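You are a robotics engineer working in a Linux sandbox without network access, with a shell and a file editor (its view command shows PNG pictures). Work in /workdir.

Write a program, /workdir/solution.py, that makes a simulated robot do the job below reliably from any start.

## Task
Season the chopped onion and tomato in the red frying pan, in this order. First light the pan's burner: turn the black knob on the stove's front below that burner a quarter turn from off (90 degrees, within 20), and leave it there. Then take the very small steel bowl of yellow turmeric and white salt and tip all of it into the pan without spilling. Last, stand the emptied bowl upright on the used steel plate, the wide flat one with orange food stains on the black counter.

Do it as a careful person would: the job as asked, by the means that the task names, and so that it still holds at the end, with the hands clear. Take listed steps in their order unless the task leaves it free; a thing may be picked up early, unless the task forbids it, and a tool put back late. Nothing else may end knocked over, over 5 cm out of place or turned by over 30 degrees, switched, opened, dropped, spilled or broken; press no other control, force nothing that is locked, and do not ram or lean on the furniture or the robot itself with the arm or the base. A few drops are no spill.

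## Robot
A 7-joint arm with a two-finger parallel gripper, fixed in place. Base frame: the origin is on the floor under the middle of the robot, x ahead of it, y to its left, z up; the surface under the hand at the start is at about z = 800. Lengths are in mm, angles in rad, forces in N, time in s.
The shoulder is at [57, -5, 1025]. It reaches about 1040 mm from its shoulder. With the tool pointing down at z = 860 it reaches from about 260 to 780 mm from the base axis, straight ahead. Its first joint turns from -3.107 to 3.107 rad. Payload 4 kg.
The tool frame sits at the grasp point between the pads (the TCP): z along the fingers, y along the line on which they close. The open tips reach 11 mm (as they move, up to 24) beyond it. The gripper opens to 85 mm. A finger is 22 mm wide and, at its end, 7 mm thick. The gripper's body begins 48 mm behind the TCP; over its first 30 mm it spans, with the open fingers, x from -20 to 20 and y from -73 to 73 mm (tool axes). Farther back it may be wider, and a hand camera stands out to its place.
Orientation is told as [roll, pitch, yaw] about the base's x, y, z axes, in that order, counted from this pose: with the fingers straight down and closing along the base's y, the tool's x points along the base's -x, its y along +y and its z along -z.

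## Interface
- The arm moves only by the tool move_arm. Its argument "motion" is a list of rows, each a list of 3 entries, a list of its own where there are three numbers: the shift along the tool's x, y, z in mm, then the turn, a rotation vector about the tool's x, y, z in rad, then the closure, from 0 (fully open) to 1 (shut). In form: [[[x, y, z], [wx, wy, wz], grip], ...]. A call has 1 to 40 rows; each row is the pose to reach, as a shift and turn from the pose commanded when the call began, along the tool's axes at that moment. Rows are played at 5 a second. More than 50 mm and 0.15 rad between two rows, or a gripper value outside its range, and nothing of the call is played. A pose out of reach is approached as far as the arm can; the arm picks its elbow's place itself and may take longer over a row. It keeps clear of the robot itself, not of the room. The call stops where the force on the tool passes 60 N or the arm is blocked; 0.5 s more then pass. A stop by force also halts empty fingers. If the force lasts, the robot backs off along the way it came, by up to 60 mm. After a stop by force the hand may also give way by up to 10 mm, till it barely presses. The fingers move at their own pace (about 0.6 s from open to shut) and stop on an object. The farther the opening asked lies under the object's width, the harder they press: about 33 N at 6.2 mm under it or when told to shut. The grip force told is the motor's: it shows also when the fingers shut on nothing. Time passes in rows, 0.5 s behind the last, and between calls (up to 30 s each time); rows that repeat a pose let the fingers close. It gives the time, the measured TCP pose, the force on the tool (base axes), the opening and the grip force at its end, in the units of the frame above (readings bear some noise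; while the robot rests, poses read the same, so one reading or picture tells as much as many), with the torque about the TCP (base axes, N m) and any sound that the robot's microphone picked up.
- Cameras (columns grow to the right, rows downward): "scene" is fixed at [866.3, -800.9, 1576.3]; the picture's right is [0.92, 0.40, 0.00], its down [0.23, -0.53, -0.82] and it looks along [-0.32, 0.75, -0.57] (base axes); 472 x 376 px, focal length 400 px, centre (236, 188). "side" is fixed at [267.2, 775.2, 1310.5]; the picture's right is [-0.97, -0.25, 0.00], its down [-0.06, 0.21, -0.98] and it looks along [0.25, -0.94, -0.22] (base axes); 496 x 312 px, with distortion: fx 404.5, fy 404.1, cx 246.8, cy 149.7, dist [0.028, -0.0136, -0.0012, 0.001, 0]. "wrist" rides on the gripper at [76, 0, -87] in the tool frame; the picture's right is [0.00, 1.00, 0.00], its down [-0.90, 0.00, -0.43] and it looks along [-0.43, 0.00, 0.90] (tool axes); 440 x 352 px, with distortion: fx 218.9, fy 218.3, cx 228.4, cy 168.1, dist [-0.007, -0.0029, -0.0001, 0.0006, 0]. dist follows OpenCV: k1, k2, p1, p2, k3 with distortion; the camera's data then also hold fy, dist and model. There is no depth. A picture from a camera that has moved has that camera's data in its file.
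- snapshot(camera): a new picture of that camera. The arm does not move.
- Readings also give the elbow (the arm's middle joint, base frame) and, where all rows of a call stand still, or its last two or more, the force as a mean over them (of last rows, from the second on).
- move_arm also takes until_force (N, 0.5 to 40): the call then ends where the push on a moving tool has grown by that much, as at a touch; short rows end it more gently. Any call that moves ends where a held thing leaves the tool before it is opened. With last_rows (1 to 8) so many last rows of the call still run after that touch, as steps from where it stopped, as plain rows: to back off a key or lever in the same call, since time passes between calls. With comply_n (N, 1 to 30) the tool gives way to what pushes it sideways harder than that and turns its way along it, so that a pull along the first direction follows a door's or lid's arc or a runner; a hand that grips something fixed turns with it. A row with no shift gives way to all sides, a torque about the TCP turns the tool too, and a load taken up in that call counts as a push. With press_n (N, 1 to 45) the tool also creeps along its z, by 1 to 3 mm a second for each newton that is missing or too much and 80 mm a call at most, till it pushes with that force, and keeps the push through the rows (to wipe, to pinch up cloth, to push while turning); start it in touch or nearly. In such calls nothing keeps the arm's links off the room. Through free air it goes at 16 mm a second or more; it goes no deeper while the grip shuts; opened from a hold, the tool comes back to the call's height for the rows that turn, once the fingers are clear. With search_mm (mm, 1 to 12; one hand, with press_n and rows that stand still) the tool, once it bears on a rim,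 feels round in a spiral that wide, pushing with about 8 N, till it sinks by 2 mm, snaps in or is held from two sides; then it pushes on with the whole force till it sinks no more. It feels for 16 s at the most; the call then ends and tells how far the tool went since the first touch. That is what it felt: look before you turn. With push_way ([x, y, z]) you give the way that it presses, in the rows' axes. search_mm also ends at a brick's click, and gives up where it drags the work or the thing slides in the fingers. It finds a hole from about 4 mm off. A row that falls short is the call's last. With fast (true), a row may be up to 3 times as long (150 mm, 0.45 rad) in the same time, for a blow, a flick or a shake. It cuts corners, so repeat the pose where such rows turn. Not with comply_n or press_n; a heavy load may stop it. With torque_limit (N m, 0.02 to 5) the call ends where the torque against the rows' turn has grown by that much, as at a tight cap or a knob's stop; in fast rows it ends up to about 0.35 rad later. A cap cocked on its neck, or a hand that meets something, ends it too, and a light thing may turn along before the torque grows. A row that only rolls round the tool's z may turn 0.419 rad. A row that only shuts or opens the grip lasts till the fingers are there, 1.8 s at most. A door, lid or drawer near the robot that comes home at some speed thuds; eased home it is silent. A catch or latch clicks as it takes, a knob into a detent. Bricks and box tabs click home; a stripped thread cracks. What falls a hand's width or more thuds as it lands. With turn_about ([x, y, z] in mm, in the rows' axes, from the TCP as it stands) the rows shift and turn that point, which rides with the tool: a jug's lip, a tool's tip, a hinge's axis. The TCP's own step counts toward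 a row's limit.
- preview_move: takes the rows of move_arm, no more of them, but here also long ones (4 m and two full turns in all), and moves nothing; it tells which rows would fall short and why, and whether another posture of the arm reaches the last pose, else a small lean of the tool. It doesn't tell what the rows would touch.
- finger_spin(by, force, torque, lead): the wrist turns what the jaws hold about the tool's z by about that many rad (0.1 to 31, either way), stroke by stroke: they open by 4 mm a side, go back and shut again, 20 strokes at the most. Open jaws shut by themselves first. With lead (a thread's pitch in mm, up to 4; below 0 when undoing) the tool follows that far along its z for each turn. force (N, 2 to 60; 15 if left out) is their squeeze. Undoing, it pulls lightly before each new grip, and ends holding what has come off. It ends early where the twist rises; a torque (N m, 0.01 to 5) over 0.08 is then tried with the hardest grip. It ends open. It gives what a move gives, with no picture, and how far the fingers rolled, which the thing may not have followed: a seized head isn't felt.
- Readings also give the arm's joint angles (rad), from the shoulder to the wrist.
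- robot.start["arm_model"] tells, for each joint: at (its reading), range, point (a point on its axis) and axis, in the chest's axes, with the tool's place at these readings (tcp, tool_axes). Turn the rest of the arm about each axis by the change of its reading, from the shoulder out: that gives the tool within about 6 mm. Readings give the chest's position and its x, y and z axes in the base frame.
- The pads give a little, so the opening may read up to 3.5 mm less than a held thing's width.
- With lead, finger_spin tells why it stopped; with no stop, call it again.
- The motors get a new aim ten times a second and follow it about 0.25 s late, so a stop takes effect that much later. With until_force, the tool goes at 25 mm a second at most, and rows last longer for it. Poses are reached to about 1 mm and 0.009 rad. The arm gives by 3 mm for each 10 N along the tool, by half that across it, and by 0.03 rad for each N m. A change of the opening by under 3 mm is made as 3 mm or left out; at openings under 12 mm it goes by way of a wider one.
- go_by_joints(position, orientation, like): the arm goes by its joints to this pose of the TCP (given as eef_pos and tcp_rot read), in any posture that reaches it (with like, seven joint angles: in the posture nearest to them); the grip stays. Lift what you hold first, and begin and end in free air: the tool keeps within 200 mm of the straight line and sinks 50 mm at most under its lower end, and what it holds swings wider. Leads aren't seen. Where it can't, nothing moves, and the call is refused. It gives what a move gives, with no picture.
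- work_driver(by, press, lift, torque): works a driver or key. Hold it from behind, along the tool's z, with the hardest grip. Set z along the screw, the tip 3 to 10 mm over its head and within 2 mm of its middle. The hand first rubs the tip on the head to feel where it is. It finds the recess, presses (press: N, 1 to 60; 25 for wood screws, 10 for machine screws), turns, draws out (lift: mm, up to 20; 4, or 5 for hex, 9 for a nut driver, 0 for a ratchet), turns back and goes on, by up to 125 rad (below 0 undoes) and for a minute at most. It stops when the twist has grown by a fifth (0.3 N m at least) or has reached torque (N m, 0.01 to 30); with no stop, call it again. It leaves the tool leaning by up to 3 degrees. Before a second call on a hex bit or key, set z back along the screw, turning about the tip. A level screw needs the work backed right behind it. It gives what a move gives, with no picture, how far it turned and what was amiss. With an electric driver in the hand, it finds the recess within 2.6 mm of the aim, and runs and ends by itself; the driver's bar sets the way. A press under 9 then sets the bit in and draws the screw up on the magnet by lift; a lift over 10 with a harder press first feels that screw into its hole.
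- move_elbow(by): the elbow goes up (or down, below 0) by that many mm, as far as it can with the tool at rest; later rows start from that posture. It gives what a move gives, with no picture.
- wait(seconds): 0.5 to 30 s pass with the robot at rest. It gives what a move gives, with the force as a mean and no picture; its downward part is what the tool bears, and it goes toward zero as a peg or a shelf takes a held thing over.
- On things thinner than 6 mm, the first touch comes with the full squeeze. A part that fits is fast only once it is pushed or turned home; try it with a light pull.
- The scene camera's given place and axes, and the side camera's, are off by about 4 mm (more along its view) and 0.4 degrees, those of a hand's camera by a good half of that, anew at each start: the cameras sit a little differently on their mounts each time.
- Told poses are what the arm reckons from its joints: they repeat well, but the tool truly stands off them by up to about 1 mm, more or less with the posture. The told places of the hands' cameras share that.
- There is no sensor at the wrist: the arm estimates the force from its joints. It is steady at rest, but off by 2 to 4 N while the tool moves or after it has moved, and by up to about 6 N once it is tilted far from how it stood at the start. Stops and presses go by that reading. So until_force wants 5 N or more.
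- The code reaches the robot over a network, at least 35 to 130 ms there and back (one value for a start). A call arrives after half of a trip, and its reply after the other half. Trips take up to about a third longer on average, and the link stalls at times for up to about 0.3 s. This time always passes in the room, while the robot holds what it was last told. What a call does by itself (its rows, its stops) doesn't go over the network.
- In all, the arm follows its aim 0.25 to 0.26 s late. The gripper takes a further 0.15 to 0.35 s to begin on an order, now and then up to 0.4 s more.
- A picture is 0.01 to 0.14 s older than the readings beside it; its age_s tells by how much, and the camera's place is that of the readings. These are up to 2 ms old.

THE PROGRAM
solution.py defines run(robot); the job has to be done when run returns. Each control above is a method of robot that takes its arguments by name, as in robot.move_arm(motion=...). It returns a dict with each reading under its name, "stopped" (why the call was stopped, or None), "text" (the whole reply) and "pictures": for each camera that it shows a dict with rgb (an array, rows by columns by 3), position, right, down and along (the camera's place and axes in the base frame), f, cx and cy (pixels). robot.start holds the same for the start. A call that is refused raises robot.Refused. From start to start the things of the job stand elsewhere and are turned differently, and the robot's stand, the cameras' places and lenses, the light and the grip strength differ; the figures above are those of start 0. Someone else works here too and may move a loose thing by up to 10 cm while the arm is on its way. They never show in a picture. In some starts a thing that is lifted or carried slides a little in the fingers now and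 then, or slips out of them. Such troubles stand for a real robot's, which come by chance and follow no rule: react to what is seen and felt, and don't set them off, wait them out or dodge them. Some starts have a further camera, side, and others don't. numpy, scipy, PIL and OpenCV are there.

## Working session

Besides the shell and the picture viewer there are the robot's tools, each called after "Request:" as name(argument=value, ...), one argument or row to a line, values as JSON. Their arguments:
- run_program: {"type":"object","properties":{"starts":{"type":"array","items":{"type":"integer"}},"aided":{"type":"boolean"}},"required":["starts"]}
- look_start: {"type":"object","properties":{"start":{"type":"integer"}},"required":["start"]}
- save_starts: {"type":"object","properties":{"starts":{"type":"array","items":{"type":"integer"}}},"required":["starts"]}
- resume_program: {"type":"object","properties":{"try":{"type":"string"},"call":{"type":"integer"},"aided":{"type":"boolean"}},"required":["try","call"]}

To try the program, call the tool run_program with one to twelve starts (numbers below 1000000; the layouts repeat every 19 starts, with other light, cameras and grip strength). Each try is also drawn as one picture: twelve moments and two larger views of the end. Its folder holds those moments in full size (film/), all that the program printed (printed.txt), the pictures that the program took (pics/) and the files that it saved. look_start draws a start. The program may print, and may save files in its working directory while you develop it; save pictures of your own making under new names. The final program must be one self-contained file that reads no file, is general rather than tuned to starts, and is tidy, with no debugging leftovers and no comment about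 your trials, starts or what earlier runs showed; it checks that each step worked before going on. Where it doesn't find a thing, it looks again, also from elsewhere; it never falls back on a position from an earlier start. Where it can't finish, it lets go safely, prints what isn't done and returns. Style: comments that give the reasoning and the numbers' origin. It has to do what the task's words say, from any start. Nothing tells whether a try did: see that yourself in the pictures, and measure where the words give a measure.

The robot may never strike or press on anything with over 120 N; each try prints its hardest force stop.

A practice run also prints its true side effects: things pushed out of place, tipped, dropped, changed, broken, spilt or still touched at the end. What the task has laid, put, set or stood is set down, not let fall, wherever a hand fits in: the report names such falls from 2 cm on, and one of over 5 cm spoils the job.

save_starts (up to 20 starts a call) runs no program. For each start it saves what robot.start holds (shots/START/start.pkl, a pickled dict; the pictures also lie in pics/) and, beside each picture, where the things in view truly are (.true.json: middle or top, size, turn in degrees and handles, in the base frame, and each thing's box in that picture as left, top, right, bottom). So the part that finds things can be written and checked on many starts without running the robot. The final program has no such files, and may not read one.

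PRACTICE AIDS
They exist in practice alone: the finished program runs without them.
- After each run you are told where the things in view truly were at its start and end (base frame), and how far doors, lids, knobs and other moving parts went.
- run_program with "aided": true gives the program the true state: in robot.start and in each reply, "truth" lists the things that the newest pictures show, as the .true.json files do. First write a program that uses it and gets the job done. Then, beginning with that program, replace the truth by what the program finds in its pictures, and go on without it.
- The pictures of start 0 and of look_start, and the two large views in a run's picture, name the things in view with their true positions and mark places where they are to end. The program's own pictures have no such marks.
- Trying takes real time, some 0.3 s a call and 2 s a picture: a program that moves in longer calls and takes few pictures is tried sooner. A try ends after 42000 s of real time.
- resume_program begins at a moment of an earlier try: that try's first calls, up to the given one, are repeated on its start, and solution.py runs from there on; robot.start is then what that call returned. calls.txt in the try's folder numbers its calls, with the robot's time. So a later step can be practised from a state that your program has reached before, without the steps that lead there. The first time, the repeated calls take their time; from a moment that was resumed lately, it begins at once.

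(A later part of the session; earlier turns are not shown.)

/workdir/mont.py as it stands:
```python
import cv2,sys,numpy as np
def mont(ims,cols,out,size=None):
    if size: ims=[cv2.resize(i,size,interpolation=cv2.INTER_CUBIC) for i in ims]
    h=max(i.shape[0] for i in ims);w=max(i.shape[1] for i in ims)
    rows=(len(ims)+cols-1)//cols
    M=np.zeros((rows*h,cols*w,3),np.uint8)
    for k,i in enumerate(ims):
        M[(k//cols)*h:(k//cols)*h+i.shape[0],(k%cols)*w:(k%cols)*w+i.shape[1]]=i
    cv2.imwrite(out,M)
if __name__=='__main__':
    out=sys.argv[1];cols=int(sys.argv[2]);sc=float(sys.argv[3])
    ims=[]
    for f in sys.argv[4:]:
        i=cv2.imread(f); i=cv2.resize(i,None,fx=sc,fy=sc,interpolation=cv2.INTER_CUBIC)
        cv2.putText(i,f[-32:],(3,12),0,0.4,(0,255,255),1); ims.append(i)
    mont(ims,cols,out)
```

View /workdir/v/a.png

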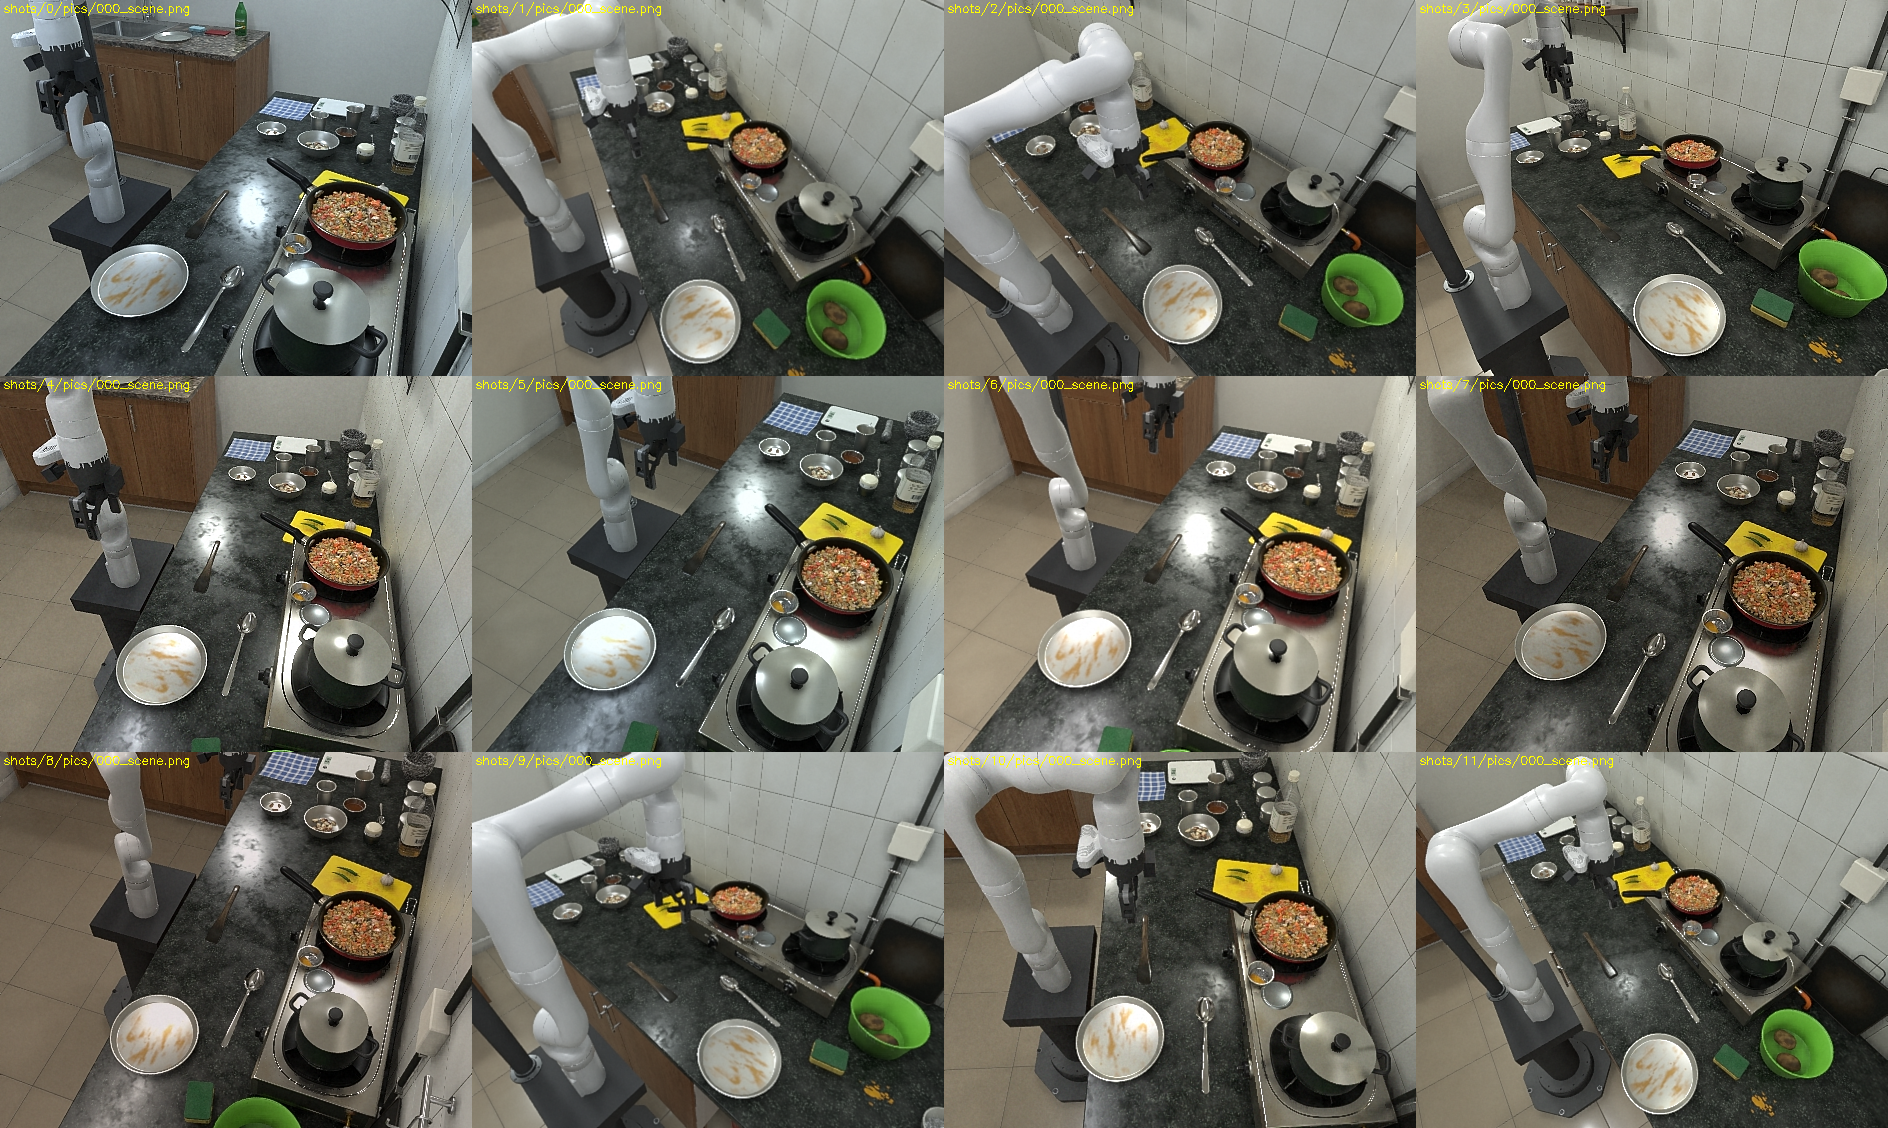

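View /workdir/v/b.png

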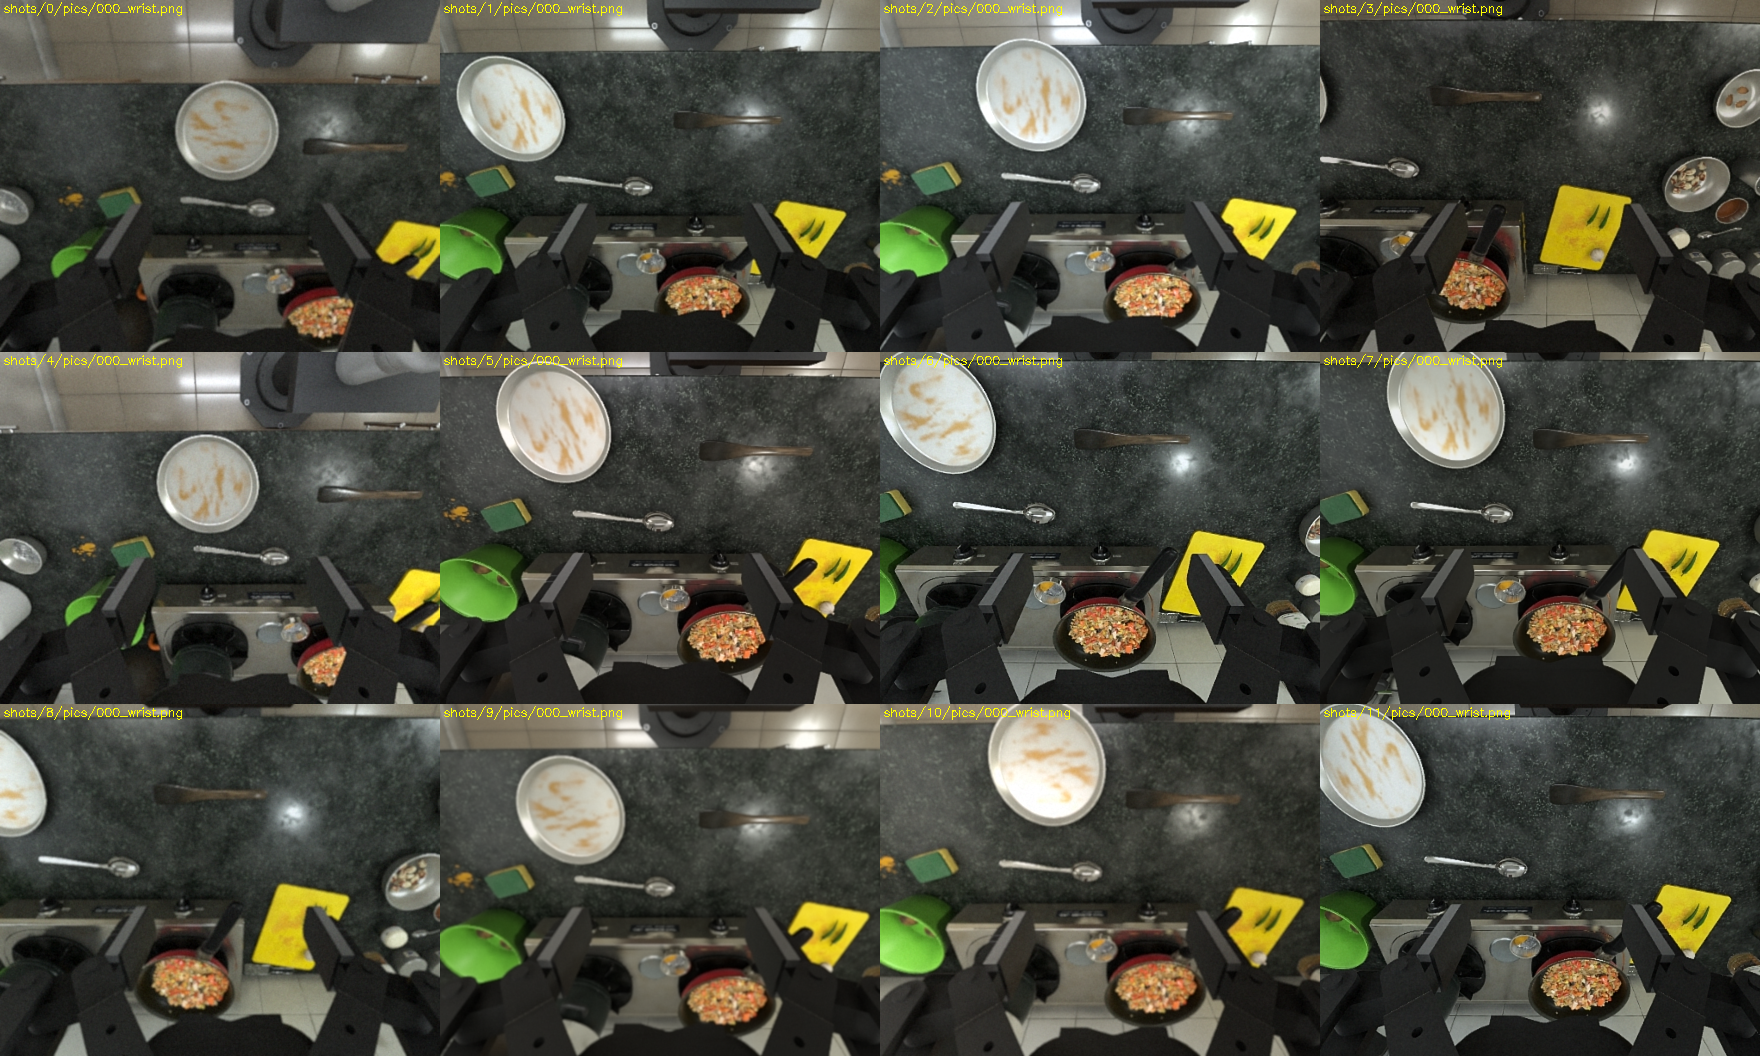

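```bash
cd /workdir; cat > lib0.py <<'E'
import math, pickle
import numpy as np, cv2
from scipy.spatial.transform import Rotation as Rot

R0 = np.diag([-1.0, 1.0, -1.0])
def rpy_to_R(rpy): return Rot.from_euler('xyz', rpy).as_matrix() @ R0
def R_to_rpy(R): return Rot.from_matrix(R @ R0.T).as_euler('xyz')
def rot(axis, deg):
    a=np.array(axis,float); return Rot.from_rotvec(a/np.linalg.norm(a)*math.radians(deg)).as_matrix()
def tool(pitch, yaw=0, roll=0):
    "pitch: deg from straight down toward forward; yaw about base z; roll about tool z"
    return rot([0,0,1],yaw) @ rot([0,1,0],-pitch) @ R0 @ rot([0,0,1],roll)

class Arm:
    def __init__(s, robot):
        s.r=robot; s.grip=0.0; s.take(robot.start); s.n=0
    def take(s, rep):
        s.rep=rep; s.p=np.array(rep['eef_pos'],float); s.R=rpy_to_R(rep['tcp_rot']); return rep
    def rows(s, poses, grip):
        return [[(s.R.T@(p-s.p)).tolist(), Rot.from_matrix(s.R.T@R).as_rotvec().tolist(), grip] for p,R in poses]
    def line(s,p,R,mm=40,rad=0.13,p0=None,Ra=None):
        p0=s.p if p0 is None else p0; Ra=s.R if Ra is None else Ra
        p=np.array(p,float); w=Rot.from_matrix(Ra.T@R).as_rotvec()
        n=max(1,int(math.ceil(max(np.linalg.norm(p-p0)/mm,np.linalg.norm(w)/rad))))
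        return [(p0+(p-p0)*k/n, Ra@Rot.from_rotvec(w*k/n).as_matrix()) for k in range(1,n+1)]
    def play(s,poses,grip=None,**kw):
        if grip is not None: s.grip=grip
        for k in range(0,len(poses),40):
            rep=s.take(s.r.move_arm(motion=s.rows(poses[k:k+40],s.grip),**kw))
            if rep['stopped']: break
        return rep
    def go(s,p,R=None,grip=None,mm=40,rad=0.13,**kw):
        R=s.R if R is None else R
        rep=s.play(s.line(p,R,mm,rad),grip,**kw)
        print('go',np.round(p),'err',np.round(s.p-p,1),round(np.linalg.norm(Rot.from_matrix(s.R.T@R).as_rotvec()),3),'stop',rep['stopped'],'q',rep['joint angles'],'F',rep['force'],'gap',rep['finger_gap'])
        return rep
    def snap(s,cam,name=None):
        rep=s.r.snapshot(camera=cam); pic=rep['pictures'][cam]
        if name: pickle.dump(pic,open(name+'.pkl','wb'))
        return pic
E
cat > e1.py <<'E'
def run(robot):
    a=Arm(robot)
    r=a.go([500,-50,1241],tool(0)); print(r['text'], r.keys(), r['pictures'].keys())
    a.go([700,-116,1150],tool(-15)); a.snap('wrist','a')
    a.go([715,-116,1060],tool(0)); a.snap('wrist','b')
    a.go([640,-116,1000],tool(45)); a.snap('wrist','c')
    a.go([540,-50,1000],tool(45)); a.snap('wrist','d')
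    a.go([540,0,900],tool(70)); a.snap('wrist','e')
    a.go([610,0,880],tool(75)); a.snap('wrist','f')
    a.snap('scene'); a.snap('side')
E
cat lib0.py e1.py > solution.py
```

```text
(no output)
```

Request:
run_program(
  starts=[0],
  aided=true,
)

```text
start 0: the program ran to its end; ended at 15 s after 15 calls; force stops 0; side effects: none; picture: runs/002_start0/film.png
truly, at the start (base frame, mm): left burner knob middle [657.0, 0.0, 868.0], turned to 0.0 degrees (shut 0.0, open 180.0); small steel bowl middle [721.0, -116.0, 933.0], turned -90.0 degrees; red frying pan middle [749.0, 46.0, 978.0], turned 155.0 degrees; used steel plate middle [365.0, -252.0, 811.0], turned 77.0 degrees
truly, at the end (base frame, mm): left burner knob middle [657.0, 0.0, 868.0], turned to 0.0 degrees (shut 0.0, open 180.0); small steel bowl middle [721.0, -116.0, 933.0], turned -90.0 degrees; red frying pan middle [749.0, 46.0, 978.0], turned 155.0 degrees; used steel plate middle [365.0, -252.0, 811.0], turned 77.0 degrees; wooden spatula middle [400.0, 71.0, 804.0], turned -90.0 degrees; serving spoon middle [570.0, -250.0, 811.0], turned 86.0 degrees; brass burner cap middle [826.0, 4.0, 933.0], turned -90.0 degrees; pan support middle [826.0, 4.0, 932.0], turned -90.0 degrees; right burner knob middle [657.0, -344.0, 868.0], turned to 0.0 degrees (shut 0.0, open 180.0); brass burner cap middle [826.0, -340.0, 933.0], turned -90.0 degrees; pan support middle [826.0, -340.0, 932.0], turned -90.0 degrees; black cooking pot middle [824.0, -357.0, 1002.0], turned -20.0 degrees; yellow chopping board middle [800.0, 324.0, 804.0], turned -102.0 degrees; steel pot lid middle [824.0, -357.0, 1074.0], turned -90.0 degrees
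truly, parts that move: left burner knob turns from 0 (shut) to 180 (open) degrees: 0 at the start, 0 to 0 on the way, 0 at the end; right burner knob turns from 0 (shut) to 180 (open) degrees: 0 at the start, 0 to 0 on the way, 0 at the end
go [ 500  -50 1241] err [ 0.4  0.8 -0.5] 0.004 stop None q [-0.047, 0.387, 0.138, 0.738, -0.054, 2.019, -2.986] F [-0.2, -0.4, 0.9] gap 85.3
time_s: 2.3
eef_pos: [500.4, -49.2, 1240.5]
tcp_rot: [-0.003, 0.0, 0.003]
force: [-0.2, -0.4, 0.9]
moment: [0.19, -0.13, -0.11]
finger_gap: 85.3
finger_force: 0.1
joint angles: [-0.047, 0.387, 0.138, 0.738, -0.054, 2.019, -2.986]
elbow: [219.0, -13.1, 1414.0]
joints allow a turn about the tool's z of: [0.175, -6.283]
chest position: [0.2, -0.0, 1024.7]
chest axes: [[1.0, 0.0001, 0.0], [-0.0001, 1.0, 0.0], [0.0, 0.0, 1.0]] dict_keys(['stopped', 'text', 'time_s', 'eef_pos', 'tcp_rot', 'force', 'moment', 'finger_gap', 'finger_force', 'joint angles', 'elbow', "joints allow a turn about the tool's z of", 'chest position', 'chest axes', 'truth', 'pictures']) dict_keys([])
go [ 700 -116 1150] err [-176.5   58.4   77.3] 0.238 stop None q [-0.188, 0.482, -0.171, 0.641, 0.094, 2.049, -3.06] F [0.8, 0.8, -0.8] gap 85.3
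go [ 715 -116 1060] err [-33.2   9.7  28.3] 0.005 stop None q [-0.178, 0.984, -0.099, 0.131, 0.093, 2.03, -2.983] F [-1.9, 1.1, 1.6] gap 85.3
go [ 640 -116 1000] err [ 0.9 -0.3  0.1] 0.004 stop None q [-0.574, 0.365, -0.339, 1.922, -0.682, 0.154, -2.203] F [0.1, 0.6, -0.1] gap 85.3
go [ 540  -50 1000] err [-1.3 -0.3 -1.3] 0.004 stop None q [-0.874, 0.171, -0.764, 2.243, -0.834, -0.009, -2.142] F [0.5, -0.3, 0.2] gap 85.3
go [540   0 900] err [  0.2 -24.4  47.4] 0.215 stop None q [-0.883, 0.625, -1.063, 2.529, -0.445, -0.88, -2.414] F [-0.5, -0.9, 0.4] gap 85.3
go [610   0 880] err [-60.1 -21.5  61.2] 0.269 stop None q [-0.962, 1.091, -1.484, 2.529, -0.688, -1.29, -1.922] F [0.1, 0.6, -0.5] gap 85.3
```

```bash
cd /workdir; ls runs/002_start0 runs/002_start0/*; cat runs/002_start0/calls.txt; python3 mont.py v/a.png 3 1.4 runs/002_start0/pics/*wrist.png
```

```text
runs/002_start0/a.pkl
runs/002_start0/b.pkl
runs/002_start0/c.pkl
runs/002_start0/calls.txt
runs/002_start0/d.pkl
runs/002_start0/e.pkl
runs/002_start0/f.pkl
runs/002_start0/film.png
runs/002_start0/printed.txt
runs/002_start0/solution.py

runs/002_start0:
a.pkl
b.pkl
c.pkl
calls.txt
d.pkl
e.pkl
f.pkl
film
film.png
pics
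printed.txt
solution.py

runs/002_start0/film:
00_0s.png
01_0s.png
02_6s.png
03_6s.png
04_6s.png
05_12s.png
06_12s.png
07_14s.png
08_14s.png
09_14s.png
10_15s.png
11_15s.png

runs/002_start0/pics:
000_scene.json
000_scene.png
000_side.json
000_side.png
000_wrist.json
000_wrist.png
003_wrist.json
003_wrist.png
006_wrist.json
006_wrist.png
008_wrist.json
008_wrist.png
010_wrist.json
010_wrist.png
013_wrist.json
013_wrist.png
015_wrist.json
015_wrist.png
016_scene.json
016_scene.png
017_side.json
017_side.png
1 2.3 s move_arm
2 3.6 s move_arm
3 3.7 s snapshot
4 5.6 s move_arm
5 5.7 s snapshot
6 8.6 s move_arm
7 8.7 s snapshot
8 10.1 s move_arm
9 10.2 s snapshot
10 12.1 s move_arm
11 12.2 s snapshot
12 14.3 s move_arm
13 14.4 s snapshot
14 14.5 s snapshot
15 14.6 s snapshot
```

View /workdir/v/a.png

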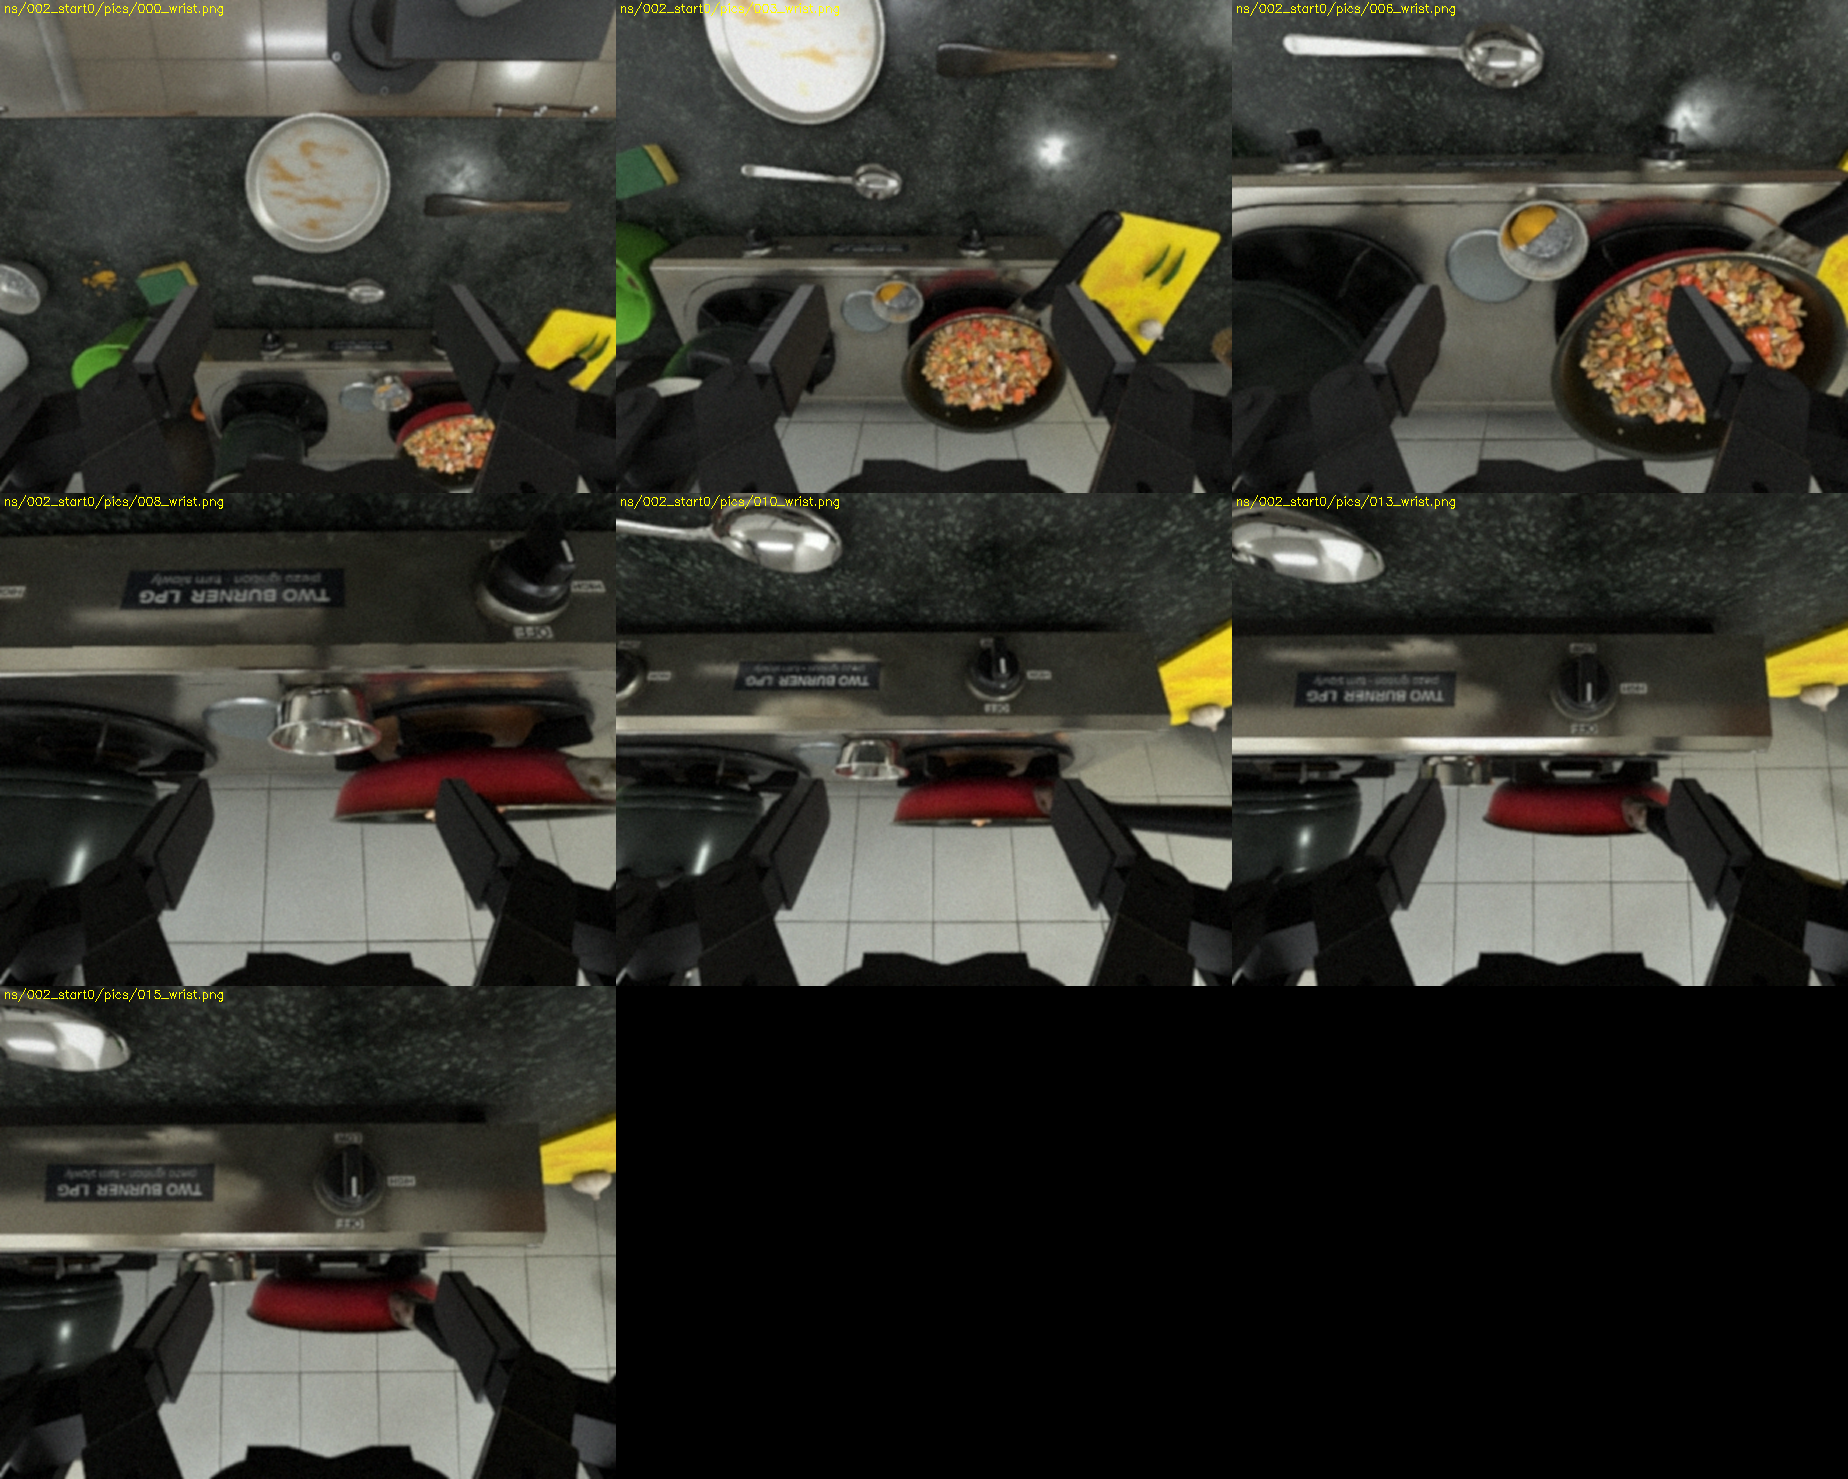

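View /workdir/runs/002_start0/film.png

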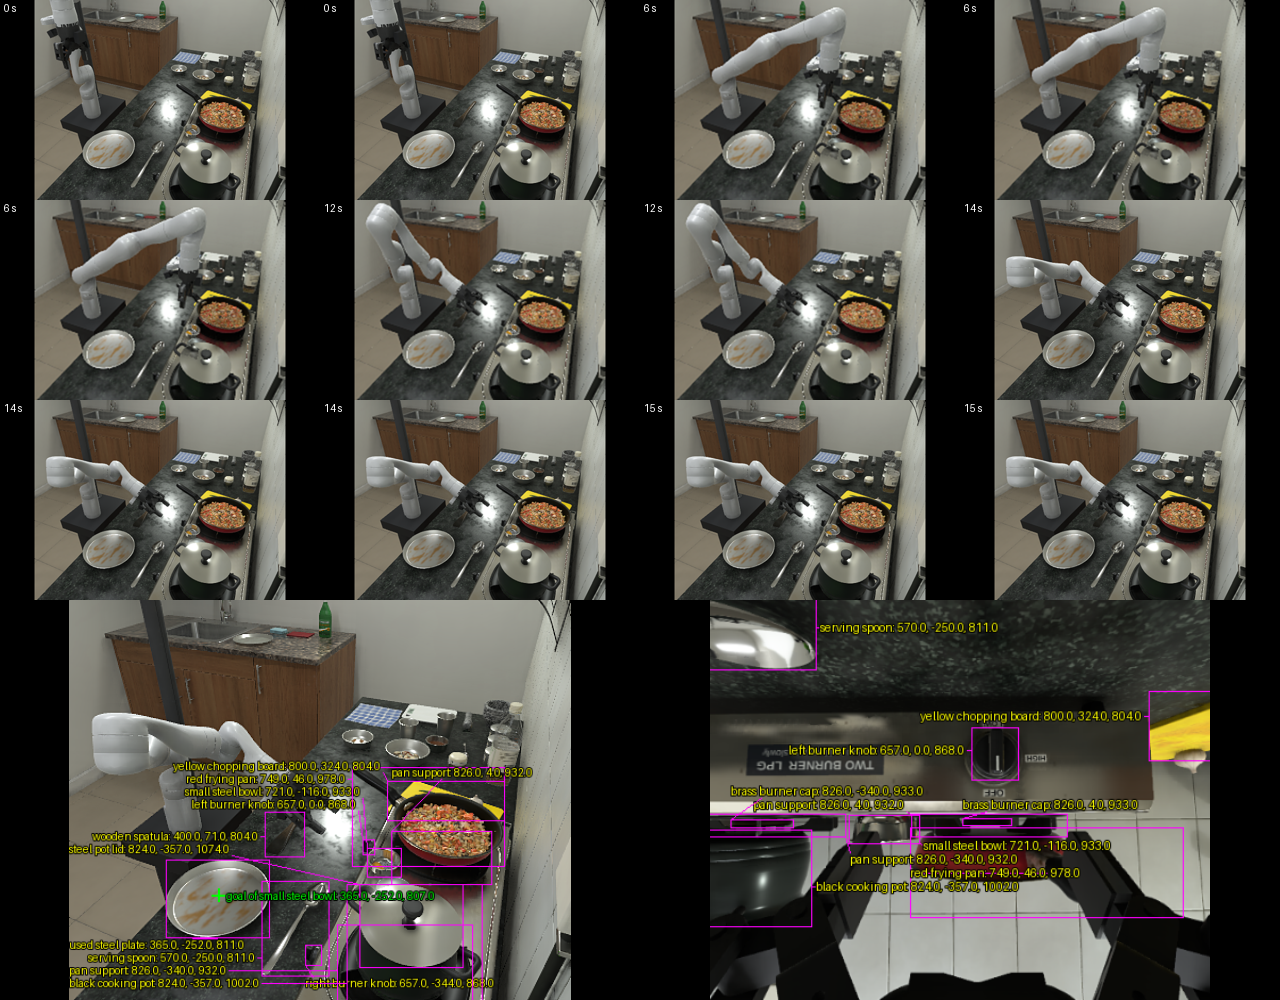

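```bash
cd /workdir; cat > kin.py <<'E'
from lib0 import *
from scipy.optimize import least_squares
class Kin:
    def __init__(s,start):
        m=start['arm_model']; s.at=np.array(m['at']); s.rng=np.array(m['range'])
        C=np.array(start['chest axes']).T; c=np.array(start['chest position'])
        s.pt=np.array(m['point'])@C.T+c; s.ax=np.array(m['axis'])@C.T; s.ax/=np.linalg.norm(s.ax,axis=1)[:,None]
        s.tcp=C@np.array(m['tcp'])+c; s.Rt=C@np.array(m['tool_axes']).T
    def fk(s,q):
        R=np.eye(3);t=np.zeros(3);pts=[];axs=[]
        Rs=Rot.from_rotvec(s.ax*(np.array(q)-s.at)[:,None]).as_matrix()
        for i in range(7):
            pts.append(R@s.pt[i]+t);axs.append(R@s.ax[i])
            t=t+R@(s.pt[i]-Rs[i]@s.pt[i]);R=R@Rs[i]
        return R@s.tcp+t,R@s.Rt,np.array(pts),np.array(axs)
    def ik(s,p,R,q0,w=0.02,ref=None):
        ref=np.array(q0 if ref is None else ref)
        def f(q):
            P,Q,_,_=s.fk(q); return np.r_[(P-p)/100,Rot.from_matrix(Q@R.T).as_rotvec()*2,w*(q-ref)]
        r=least_squares(f,np.clip(q0,s.rng[:,0]+.011,s.rng[:,1]-.011),bounds=(s.rng[:,0]+.01,s.rng[:,1]-.01))
        P,Q,pts,_=s.fk(r.x)
        return r.x,np.linalg.norm(P-p),np.linalg.norm(Rot.from_matrix(Q@R.T).as_rotvec()),pts
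if __name__=='__main__':
    np.set_printoptions(precision=2,suppress=True,linewidth=160)
    K=Kin(pickle.load(open('shots/0/start.pkl','rb')))
    for s in range(19): print(s,pickle.load(open(f'shots/{s}/start.pkl','rb'))['joint angles'])
    print(K.fk([-0.574, 0.365, -0.339, 1.922, -0.682, 0.154, -2.203])[0], K.fk([-0.962, 1.091, -1.484, 2.529, -0.688, -1.29, -1.922])[0])
    for kx in (596,646):
      for t in (0,10,20,30):
        q=np.array([0,.8,0,2.2,0,-1.5,0.])
        for th in (0,45,90):
            R=rot([-1,0,0],th)@tool(90-t,0,180)
            q,e,er,pts=K.ik(np.array([kx,0,868.]),R,q)
            print(kx,t,th,q,round(e,1),round(er,3),pts[3].round(),pts[5].round())
E
python3 kin.py
python3 - <<'E'
import cv2,numpy as np
from mont import mont
a=cv2.imread('shots/0/pics/000_side.png')[0:110,290:410]
b=cv2.imread('shots/4/pics/000_scene.png')[30:170,10:150]
c=cv2.imread('shots/2/pics/000_scene.png')[80:220,110:250]
d=cv2.imread('runs/002_start0/pics/015_wrist.png')[80:200,190:310][::-1,::-1]
e=cv2.imread('runs/002_start0/pics/008_wrist.png')[0:120,320:440][::-1,::-1]
f=cv2.imread('runs/002_start0/pics/008_wrist.png')[100:220,170:290][::-1,::-1]
d,e=[np.clip(i*1.8,0,255).astype(np.uint8) for i in (d,e)]
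mont([a,b,c,d,e,f],3,'v/a.png',(480,480))
E
```

```text
0 [-0.536, 0.084, 0.349, 1.145, -0.03, 1.916, -2.264]
1 [0.075, 0.049, 0.517, 1.183, -0.026, 1.916, -2.709]
2 [0.45, 0.047, 0.829, 1.194, -0.037, 1.916, -2.777]
3 [0.407, 0.297, -0.246, 0.88, 0.077, 1.972, 2.529]
4 [-0.665, 0.101, 0.386, 1.126, -0.04, 1.922, -2.107]
5 [-0.017, 0.051, 0.457, 1.182, -0.028, 1.915, -2.677]
6 [2.005, -0.367, 1.337, 1.206, 0.393, 1.991, 2.623]
7 [1.913, -0.426, 1.272, 1.206, 0.454, 2.025, 2.683]
8 [2.157, -0.374, 1.332, 1.204, 0.403, 1.997, 2.471]
9 [0.501, 0.045, 0.836, 1.196, -0.037, 1.915, -2.817]
10 [0.291, 0.044, 0.665, 1.19, -0.03, 1.915, -2.78]
11 [0.365, 0.042, 0.623, 1.194, -0.028, 1.916, -2.894]
12 [0.278, 0.298, -0.34, 0.885, 0.106, 1.972, 2.58]
13 [-0.492, 0.072, 0.234, 1.152, -0.019, 1.92, -2.421]
14 [-0.166, 0.065, 0.511, 1.168, -0.033, 1.918, -2.477]
15 [1.92, -0.419, 1.278, 1.206, 0.449, 2.021, 2.679]
16 [0.309, 0.044, 0.668, 1.19, -0.03, 1.915, -2.793]
17 [0.271, 0.284, -0.225, 0.897, 0.068, 1.967, 2.679]
18 [0.529, 0.297, -0.155, 0.874, 0.049, 1.972, 2.482]
[ 640.72 -115.7   999.58] [550.06 -21.49 941.28]
596 0 0 [-0.5   1.49 -0.55  2.41  0.43 -2.03  0.8 ] 0.1 0.001 [ 424. -208. 1060.] [287.  -0. 868.]
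596 0 45 [-0.5   1.5  -0.55  2.41  0.43 -2.03  1.59] 0.0 0.0 [ 424. -208. 1059.] [287.  -0. 868.]
596 0 90 [-0.5   1.5  -0.55  2.41  0.43 -2.03  2.38] 0.0 0.0 [ 424. -208. 1059.] [287.  -0. 868.]
596 10 0 [-0.    1.15  0.    2.5   0.01 -1.9  -0.  ] 0.0 0.0 [ 444.   -6. 1196.] [291.  -0. 922.]
596 10 45 [ 0.29  1.2   0.16  2.47 -0.35 -1.9   0.48] 0.0 0.0 [ 438.  106. 1175.] [291.  38. 906.]
596 10 90 [ 0.52  1.35  0.33  2.41 -0.61 -1.89  0.97] 0.0 0.0 [ 420.  198. 1116.] [291.  54. 868.]
596 20 0 [-0.01  0.94  0.    2.51  0.01 -1.53  0.  ] 0.0 0.0 [ 399.   -7. 1274.] [305.  -0. 974.]
596 20 45 [ 0.4   1.04  0.14  2.45 -0.52 -1.56  0.53] 0.0 0.0 [ 397.  136. 1237.] [305.  75. 943.]
596 20 90 [ 0.64  1.29  0.28  2.33 -0.87 -1.65  1.05] 0.0 0.0 [ 387.  238. 1141.] [305. 106. 868.]
596 30 0 [-0.01  0.74 -0.    2.45  0.   -1.09  0.  ] 0.0 0.0 [ 342.   -8. 1337.] [ 328.   -0. 1023.]
596 30 45 [ 0.53  0.9   0.2   2.38 -0.71 -1.19  0.65] 0.0 0.0 [ 346.  163. 1287.] [328. 109. 977.]
596 30 90 [ 0.79  1.25  0.32  2.21 -1.12 -1.41  1.18] 0.0 0.0 [ 347.  278. 1156.] [328. 155. 868.]
646 0 0 [ 0.    1.25  0.01  2.29  0.   -1.97 -0.  ] 0.0 0.0 [ 459.   -5. 1157.] [337.  -0. 868.]
646 0 45 [ 0.23  1.27  0.27  2.3  -0.15 -1.95  0.46] 0.0 0.0 [ 454.   86. 1147.] [336.  -0. 868.]
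646 0 90 [ 0.45  1.35  0.54  2.31 -0.29 -1.88  0.93] 0.0 0.0 [ 434.  173. 1112.] [336.  -0. 868.]
646 10 0 [-0.    1.08  0.    2.35  0.   -1.69 -0.  ] 0.0 0.0 [ 431.   -6. 1223.] [341.  -0. 922.]
646 10 45 [ 0.29  1.14  0.2   2.33 -0.3  -1.69  0.52] 0.0 0.0 [ 428.  105. 1201.] [341.  38. 906.]
646 10 90 [ 0.53  1.29  0.41  2.28 -0.54 -1.71  1.03] 0.0 0.0 [ 414.  198. 1138.] [341.  54. 868.]
646 20 0 [-0.    0.9   0.    2.35  0.   -1.33 -0.  ] 0.0 0.0 [ 390.   -7. 1286.] [355.  -0. 974.]
646 20 45 [ 0.4   1.    0.2   2.31 -0.48 -1.38  0.59] 0.0 0.0 [ 390.  132. 1250.] [355.  75. 943.]
646 20 90 [ 0.64  1.26  0.37  2.2  -0.8  -1.5   1.12] 0.0 0.0 [ 384.  236. 1153.] [355. 106. 868.]
646 30 0 [-0.01  0.74 -0.    2.29  0.   -0.94  0.  ] 0.0 0.0 [ 344.   -7. 1335.] [ 378.   -0. 1023.]
646 30 45 [ 0.54  0.9   0.28  2.23 -0.68 -1.04  0.69] 0.0 0.0 [ 347.  164. 1285.] [378. 109. 977.]
646 30 90 [ 0.78  1.25  0.43  2.08 -1.08 -1.27  1.25] 0.0 0.0 [ 348.  278. 1156.] [378. 155. 868.]
```

View /workdir/v/a.png

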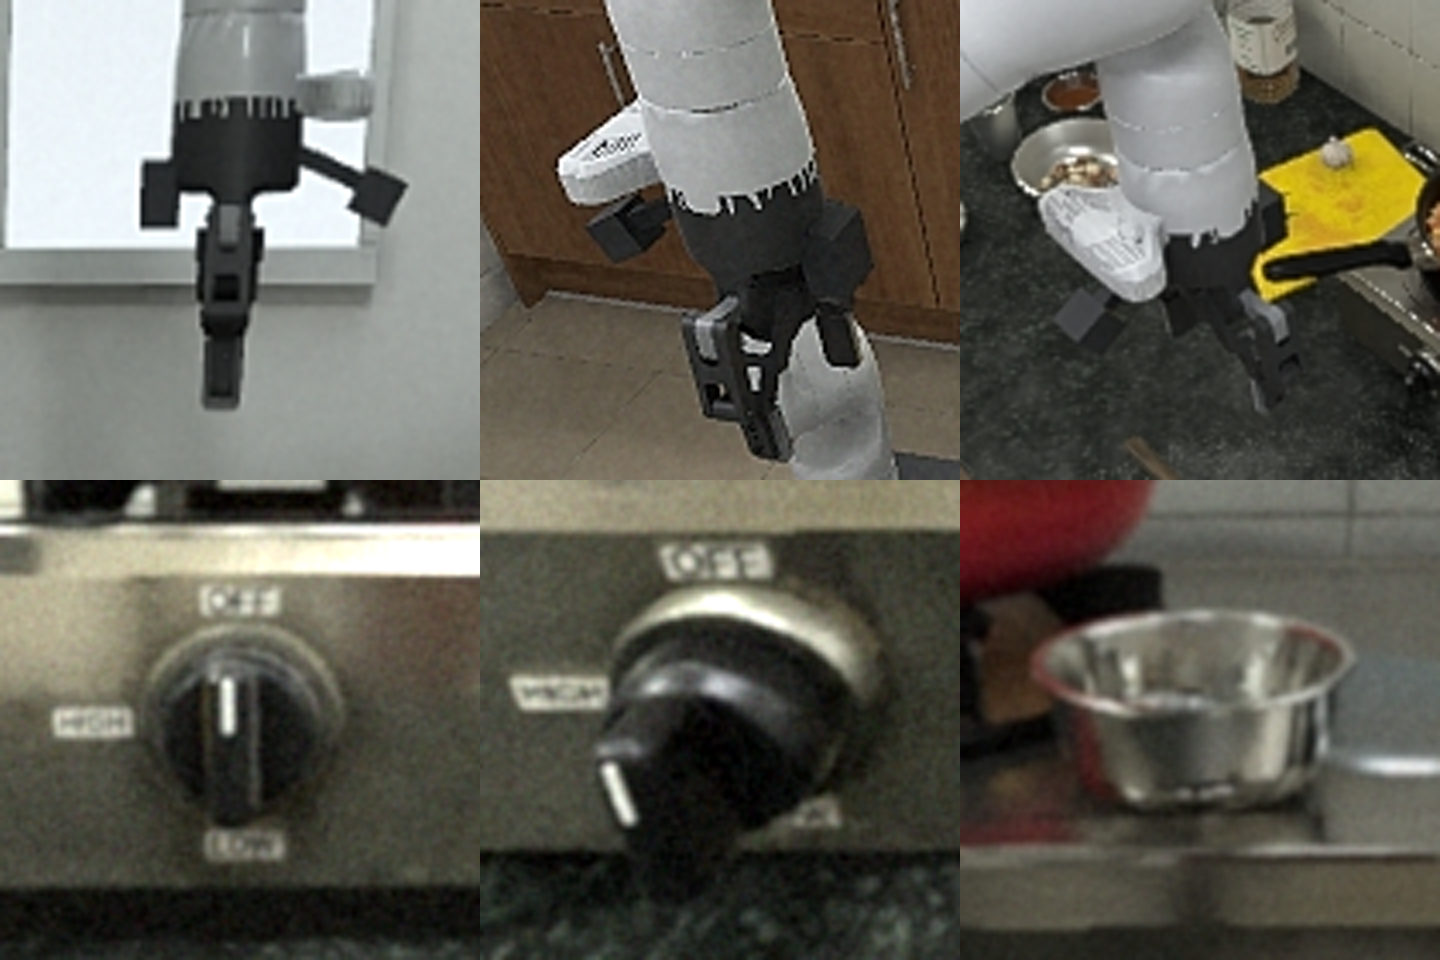

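```bash
cd /workdir; cat > e2.py <<'E'
def truth(rep,name):
    for t in rep['truth']:
        if t['name']==name: return t
def run(robot):
    a=Arm(robot)
    print(type(robot.start['truth']))
    k=np.array(truth(robot.start,'left burner knob')['pivot']); b=np.array(truth(robot.start,'small steel bowl')['centre'])
    r=a.take(robot.go_by_joints(position=[500,0,1200],orientation=R_to_rpy(tool(35,0,180)).tolist(),like=[0,0,0,1.7,0,.8,0])); print(r['text'])
    a.snap('wrist','a')
    a.go(b+[-10,0,130],tool(25,0,180)); a.snap('wrist','b')
    a.go(b+[-70,0,110],tool(45,0,180)); a.snap('wrist','c')
    a.go(b+[-70,0,60],tool(55,0,180)); a.snap('wrist','d')
    a.go(k+[-140,-60,90],tool(60,0,180)); a.snap('wrist','e')
    a.go(k+[-100,0,30],tool(70,0,180)); a.snap('wrist','f')
    a.go(k+[-70,0,10],tool(75,0,180)); a.snap('wrist','g')
    a.go(k+[-80,-50,10],tool(75,25,180)); a.snap('wrist','h')
    a.go(k+[-80,40,10],tool(75,-25,180)); a.snap('wrist','i')
E
cat lib0.py e2.py > solution.py
```

```text
(no output)
```

Request:
run_program(
  starts=[6],
  aided=true,
)

```text
start 6: the program ran to its end; ended at 18 s after 18 calls; force stops 0; side effects: none; picture: runs/003_start6/film.png
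truly, at the start (base frame, mm): left burner knob middle [607.0, 0.0, 868.0], turned to 0.0 degrees (shut 0.0, open 180.0); small steel bowl middle [671.0, -116.0, 933.0], turned -90.0 degrees; red frying pan middle [699.0, 46.0, 978.0], turned 155.0 degrees; used steel plate middle [304.0, -342.0, 811.0], turned 103.0 degrees; wooden spatula middle [350.0, 71.0, 804.0], turned -90.0 degrees
truly, at the end (base frame, mm): left burner knob middle [607.0, 0.0, 868.0], turned to 0.0 degrees (shut 0.0, open 180.0); small steel bowl middle [671.0, -116.0, 933.0], turned -90.0 degrees; red frying pan middle [699.0, 46.0, 978.0], turned 155.0 degrees; used steel plate middle [304.0, -342.0, 811.0], turned 103.0 degrees; serving spoon middle [520.0, -250.0, 811.0], turned 86.0 degrees; pan support middle [776.0, 4.0, 932.0], turned -90.0 degrees; wooden spatula middle [350.0, 71.0, 804.0], turned -90.0 degrees; right burner knob middle [607.0, -344.0, 868.0], turned to 0.0 degrees (shut 0.0, open 180.0); brass burner cap middle [776.0, -340.0, 933.0], turned -90.0 degrees; pan support middle [776.0, -340.0, 932.0], turned -90.0 degrees; black cooking pot middle [774.0, -357.0, 1002.0], turned -20.0 degrees; steel pot lid middle [774.0, -357.0, 1074.0], turned -90.0 degrees
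truly, parts that move: left burner knob turns from 0 (shut) to 180 (open) degrees: 0 at the start, 0 to 0 on the way, 0 at the end; right burner knob turns from 0 (shut) to 180 (open) degrees: 0 at the start, 0 to 0 on the way, 0 at the end
<class 'list'>
time_s: 8.3
eef_pos: [499.7, 0.2, 1199.6]
tcp_rot: [0.005, 0.609, -3.135]
force: [-0.8, 2.7, 0.4]
moment: [-0.34, 0.03, -0.37]
finger_gap: 85.3
finger_force: 0.0
joint angles: [0.044, -0.124, 0.04, 1.66, 0.009, 0.997, 0.0]
elbow: [8.0, -8.0, 1442.1]
chest position: [-0.2, 0.0, 1025.0]
chest axes: [[1.0, 0.0, 0.0], [0.0, 1.0, 0.0], [0.0, 0.0, 1.0]]
go [ 661. -116. 1063.] err [ 0.2 -0.2  0.4] 0.004 stop None q [-0.175, 0.431, 0.113, 1.344, -0.199, 0.955, 0.346] F [-1.3, 2.8, 0.6] gap 85.3
go [ 601. -116. 1043.] err [-0.7  0.1  0. ] 0.001 stop None q [-0.524, 0.204, -0.208, 1.963, -0.714, 0.297, 0.951] F [-1.4, 2.3, 0.2] gap 85.3
go [ 601. -116.  993.] err [ 0.5  0.5 -0.2] 0.003 stop None q [-1.246, 0.668, -1.255, 2.187, -0.789, -0.426, 1.311] F [-1.3, 1.5, -0.3] gap 85.3
go [477. -60. 958.] err [ 41.5 -18.7  11.3] 0.024 stop None q [-1.323, 0.813, -1.45, 2.531, -0.602, -0.827, 1.138] F [-1.5, 2.4, -0.5] gap 85.3
go [517.   0. 898.] err [  2.2 -77.6  71.1] 0.201 stop None q [-1.318, 0.822, -1.457, 2.531, -0.618, -0.838, 1.152] F [-1.0, 2.4, 0.1] gap 85.3
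go [547.   0. 878.] err [-26.7 -75.9  89.3] 0.288 stop None q [-1.304, 0.843, -1.463, 2.531, -0.628, -0.86, 1.168] F [-0.2, 2.0, 0.9] gap 85.3
go [537. -50. 878.] err [-15.6 -26.1  87.2] 0.5 stop None q [-1.312, 0.867, -1.456, 2.532, -0.595, -0.853, 1.178] F [-0.5, 2.4, 0.0] gap 85.3
go [537.  40. 878.] err [ -14.  -115.8   87.2] 0.528 stop None q [-1.302, 0.876, -1.461, 2.529, -0.609, -0.873, 1.183] F [-0.6, 2.2, -0.2] gap 85.3
```

```bash
cd /workdir; cat > e3.py <<'E'
def truth(rep,name):
    for t in rep['truth']:
        if t['name']==name: return t
def run(robot):
    a=Arm(robot)
    k=np.array(truth(robot.start,'left burner knob')['pivot']); b=np.array(truth(robot.start,'small steel bowl')['centre'])
    r=a.take(robot.go_by_joints(position=[500,0,1150],orientation=R_to_rpy(tool(35,0,90)).tolist(),like=[0,0,0,1.7,0,.8,-1.5])); print(r['text'])
    a.go(k+[-80,0,80],tool(45,0,90)); a.snap('wrist','a')
    a.go(k+[-60,0,50],tool(45,0,10)); a.snap('wrist','b')
    a.go(k+[-50,0,10],tool(50,0,10)); a.snap('wrist','c')
    a.go(k+[-50,0,10],tool(45,-50,10)); a.snap('wrist','d')
    a.go(k+[-60,20,10],tool(30,-80,10)); a.snap('wrist','e')
    a.go(k+[-80,0,60],tool(30,0,90))
    a.go(k+[-90,0,60],tool(20,0,180)); a.snap('wrist','f')
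    a.go(k+[-50,0,20],tool(45,0,180)); a.snap('wrist','g')
    a.go(k+[-50,0,10],tool(55,0,180)); a.snap('wrist','h')
E
cat lib0.py e3.py > solution.py; python3 mont.py v/a.png 2 1.5 runs/003_start6/pics/00[2-9]*wrist.png; ls runs/003_start6/pics/
```

```text
000_scene.json
000_scene.png
000_side.json
000_side.png
000_wrist.json
000_wrist.png
003_wrist.json
003_wrist.png
005_wrist.json
005_wrist.png
007_wrist.json
007_wrist.png
010_wrist.json
010_wrist.png
012_wrist.json
012_wrist.png
014_wrist.json
014_wrist.png
016_wrist.json
016_wrist.png
018_wrist.json
018_wrist.png
020_wrist.json
020_wrist.png
```

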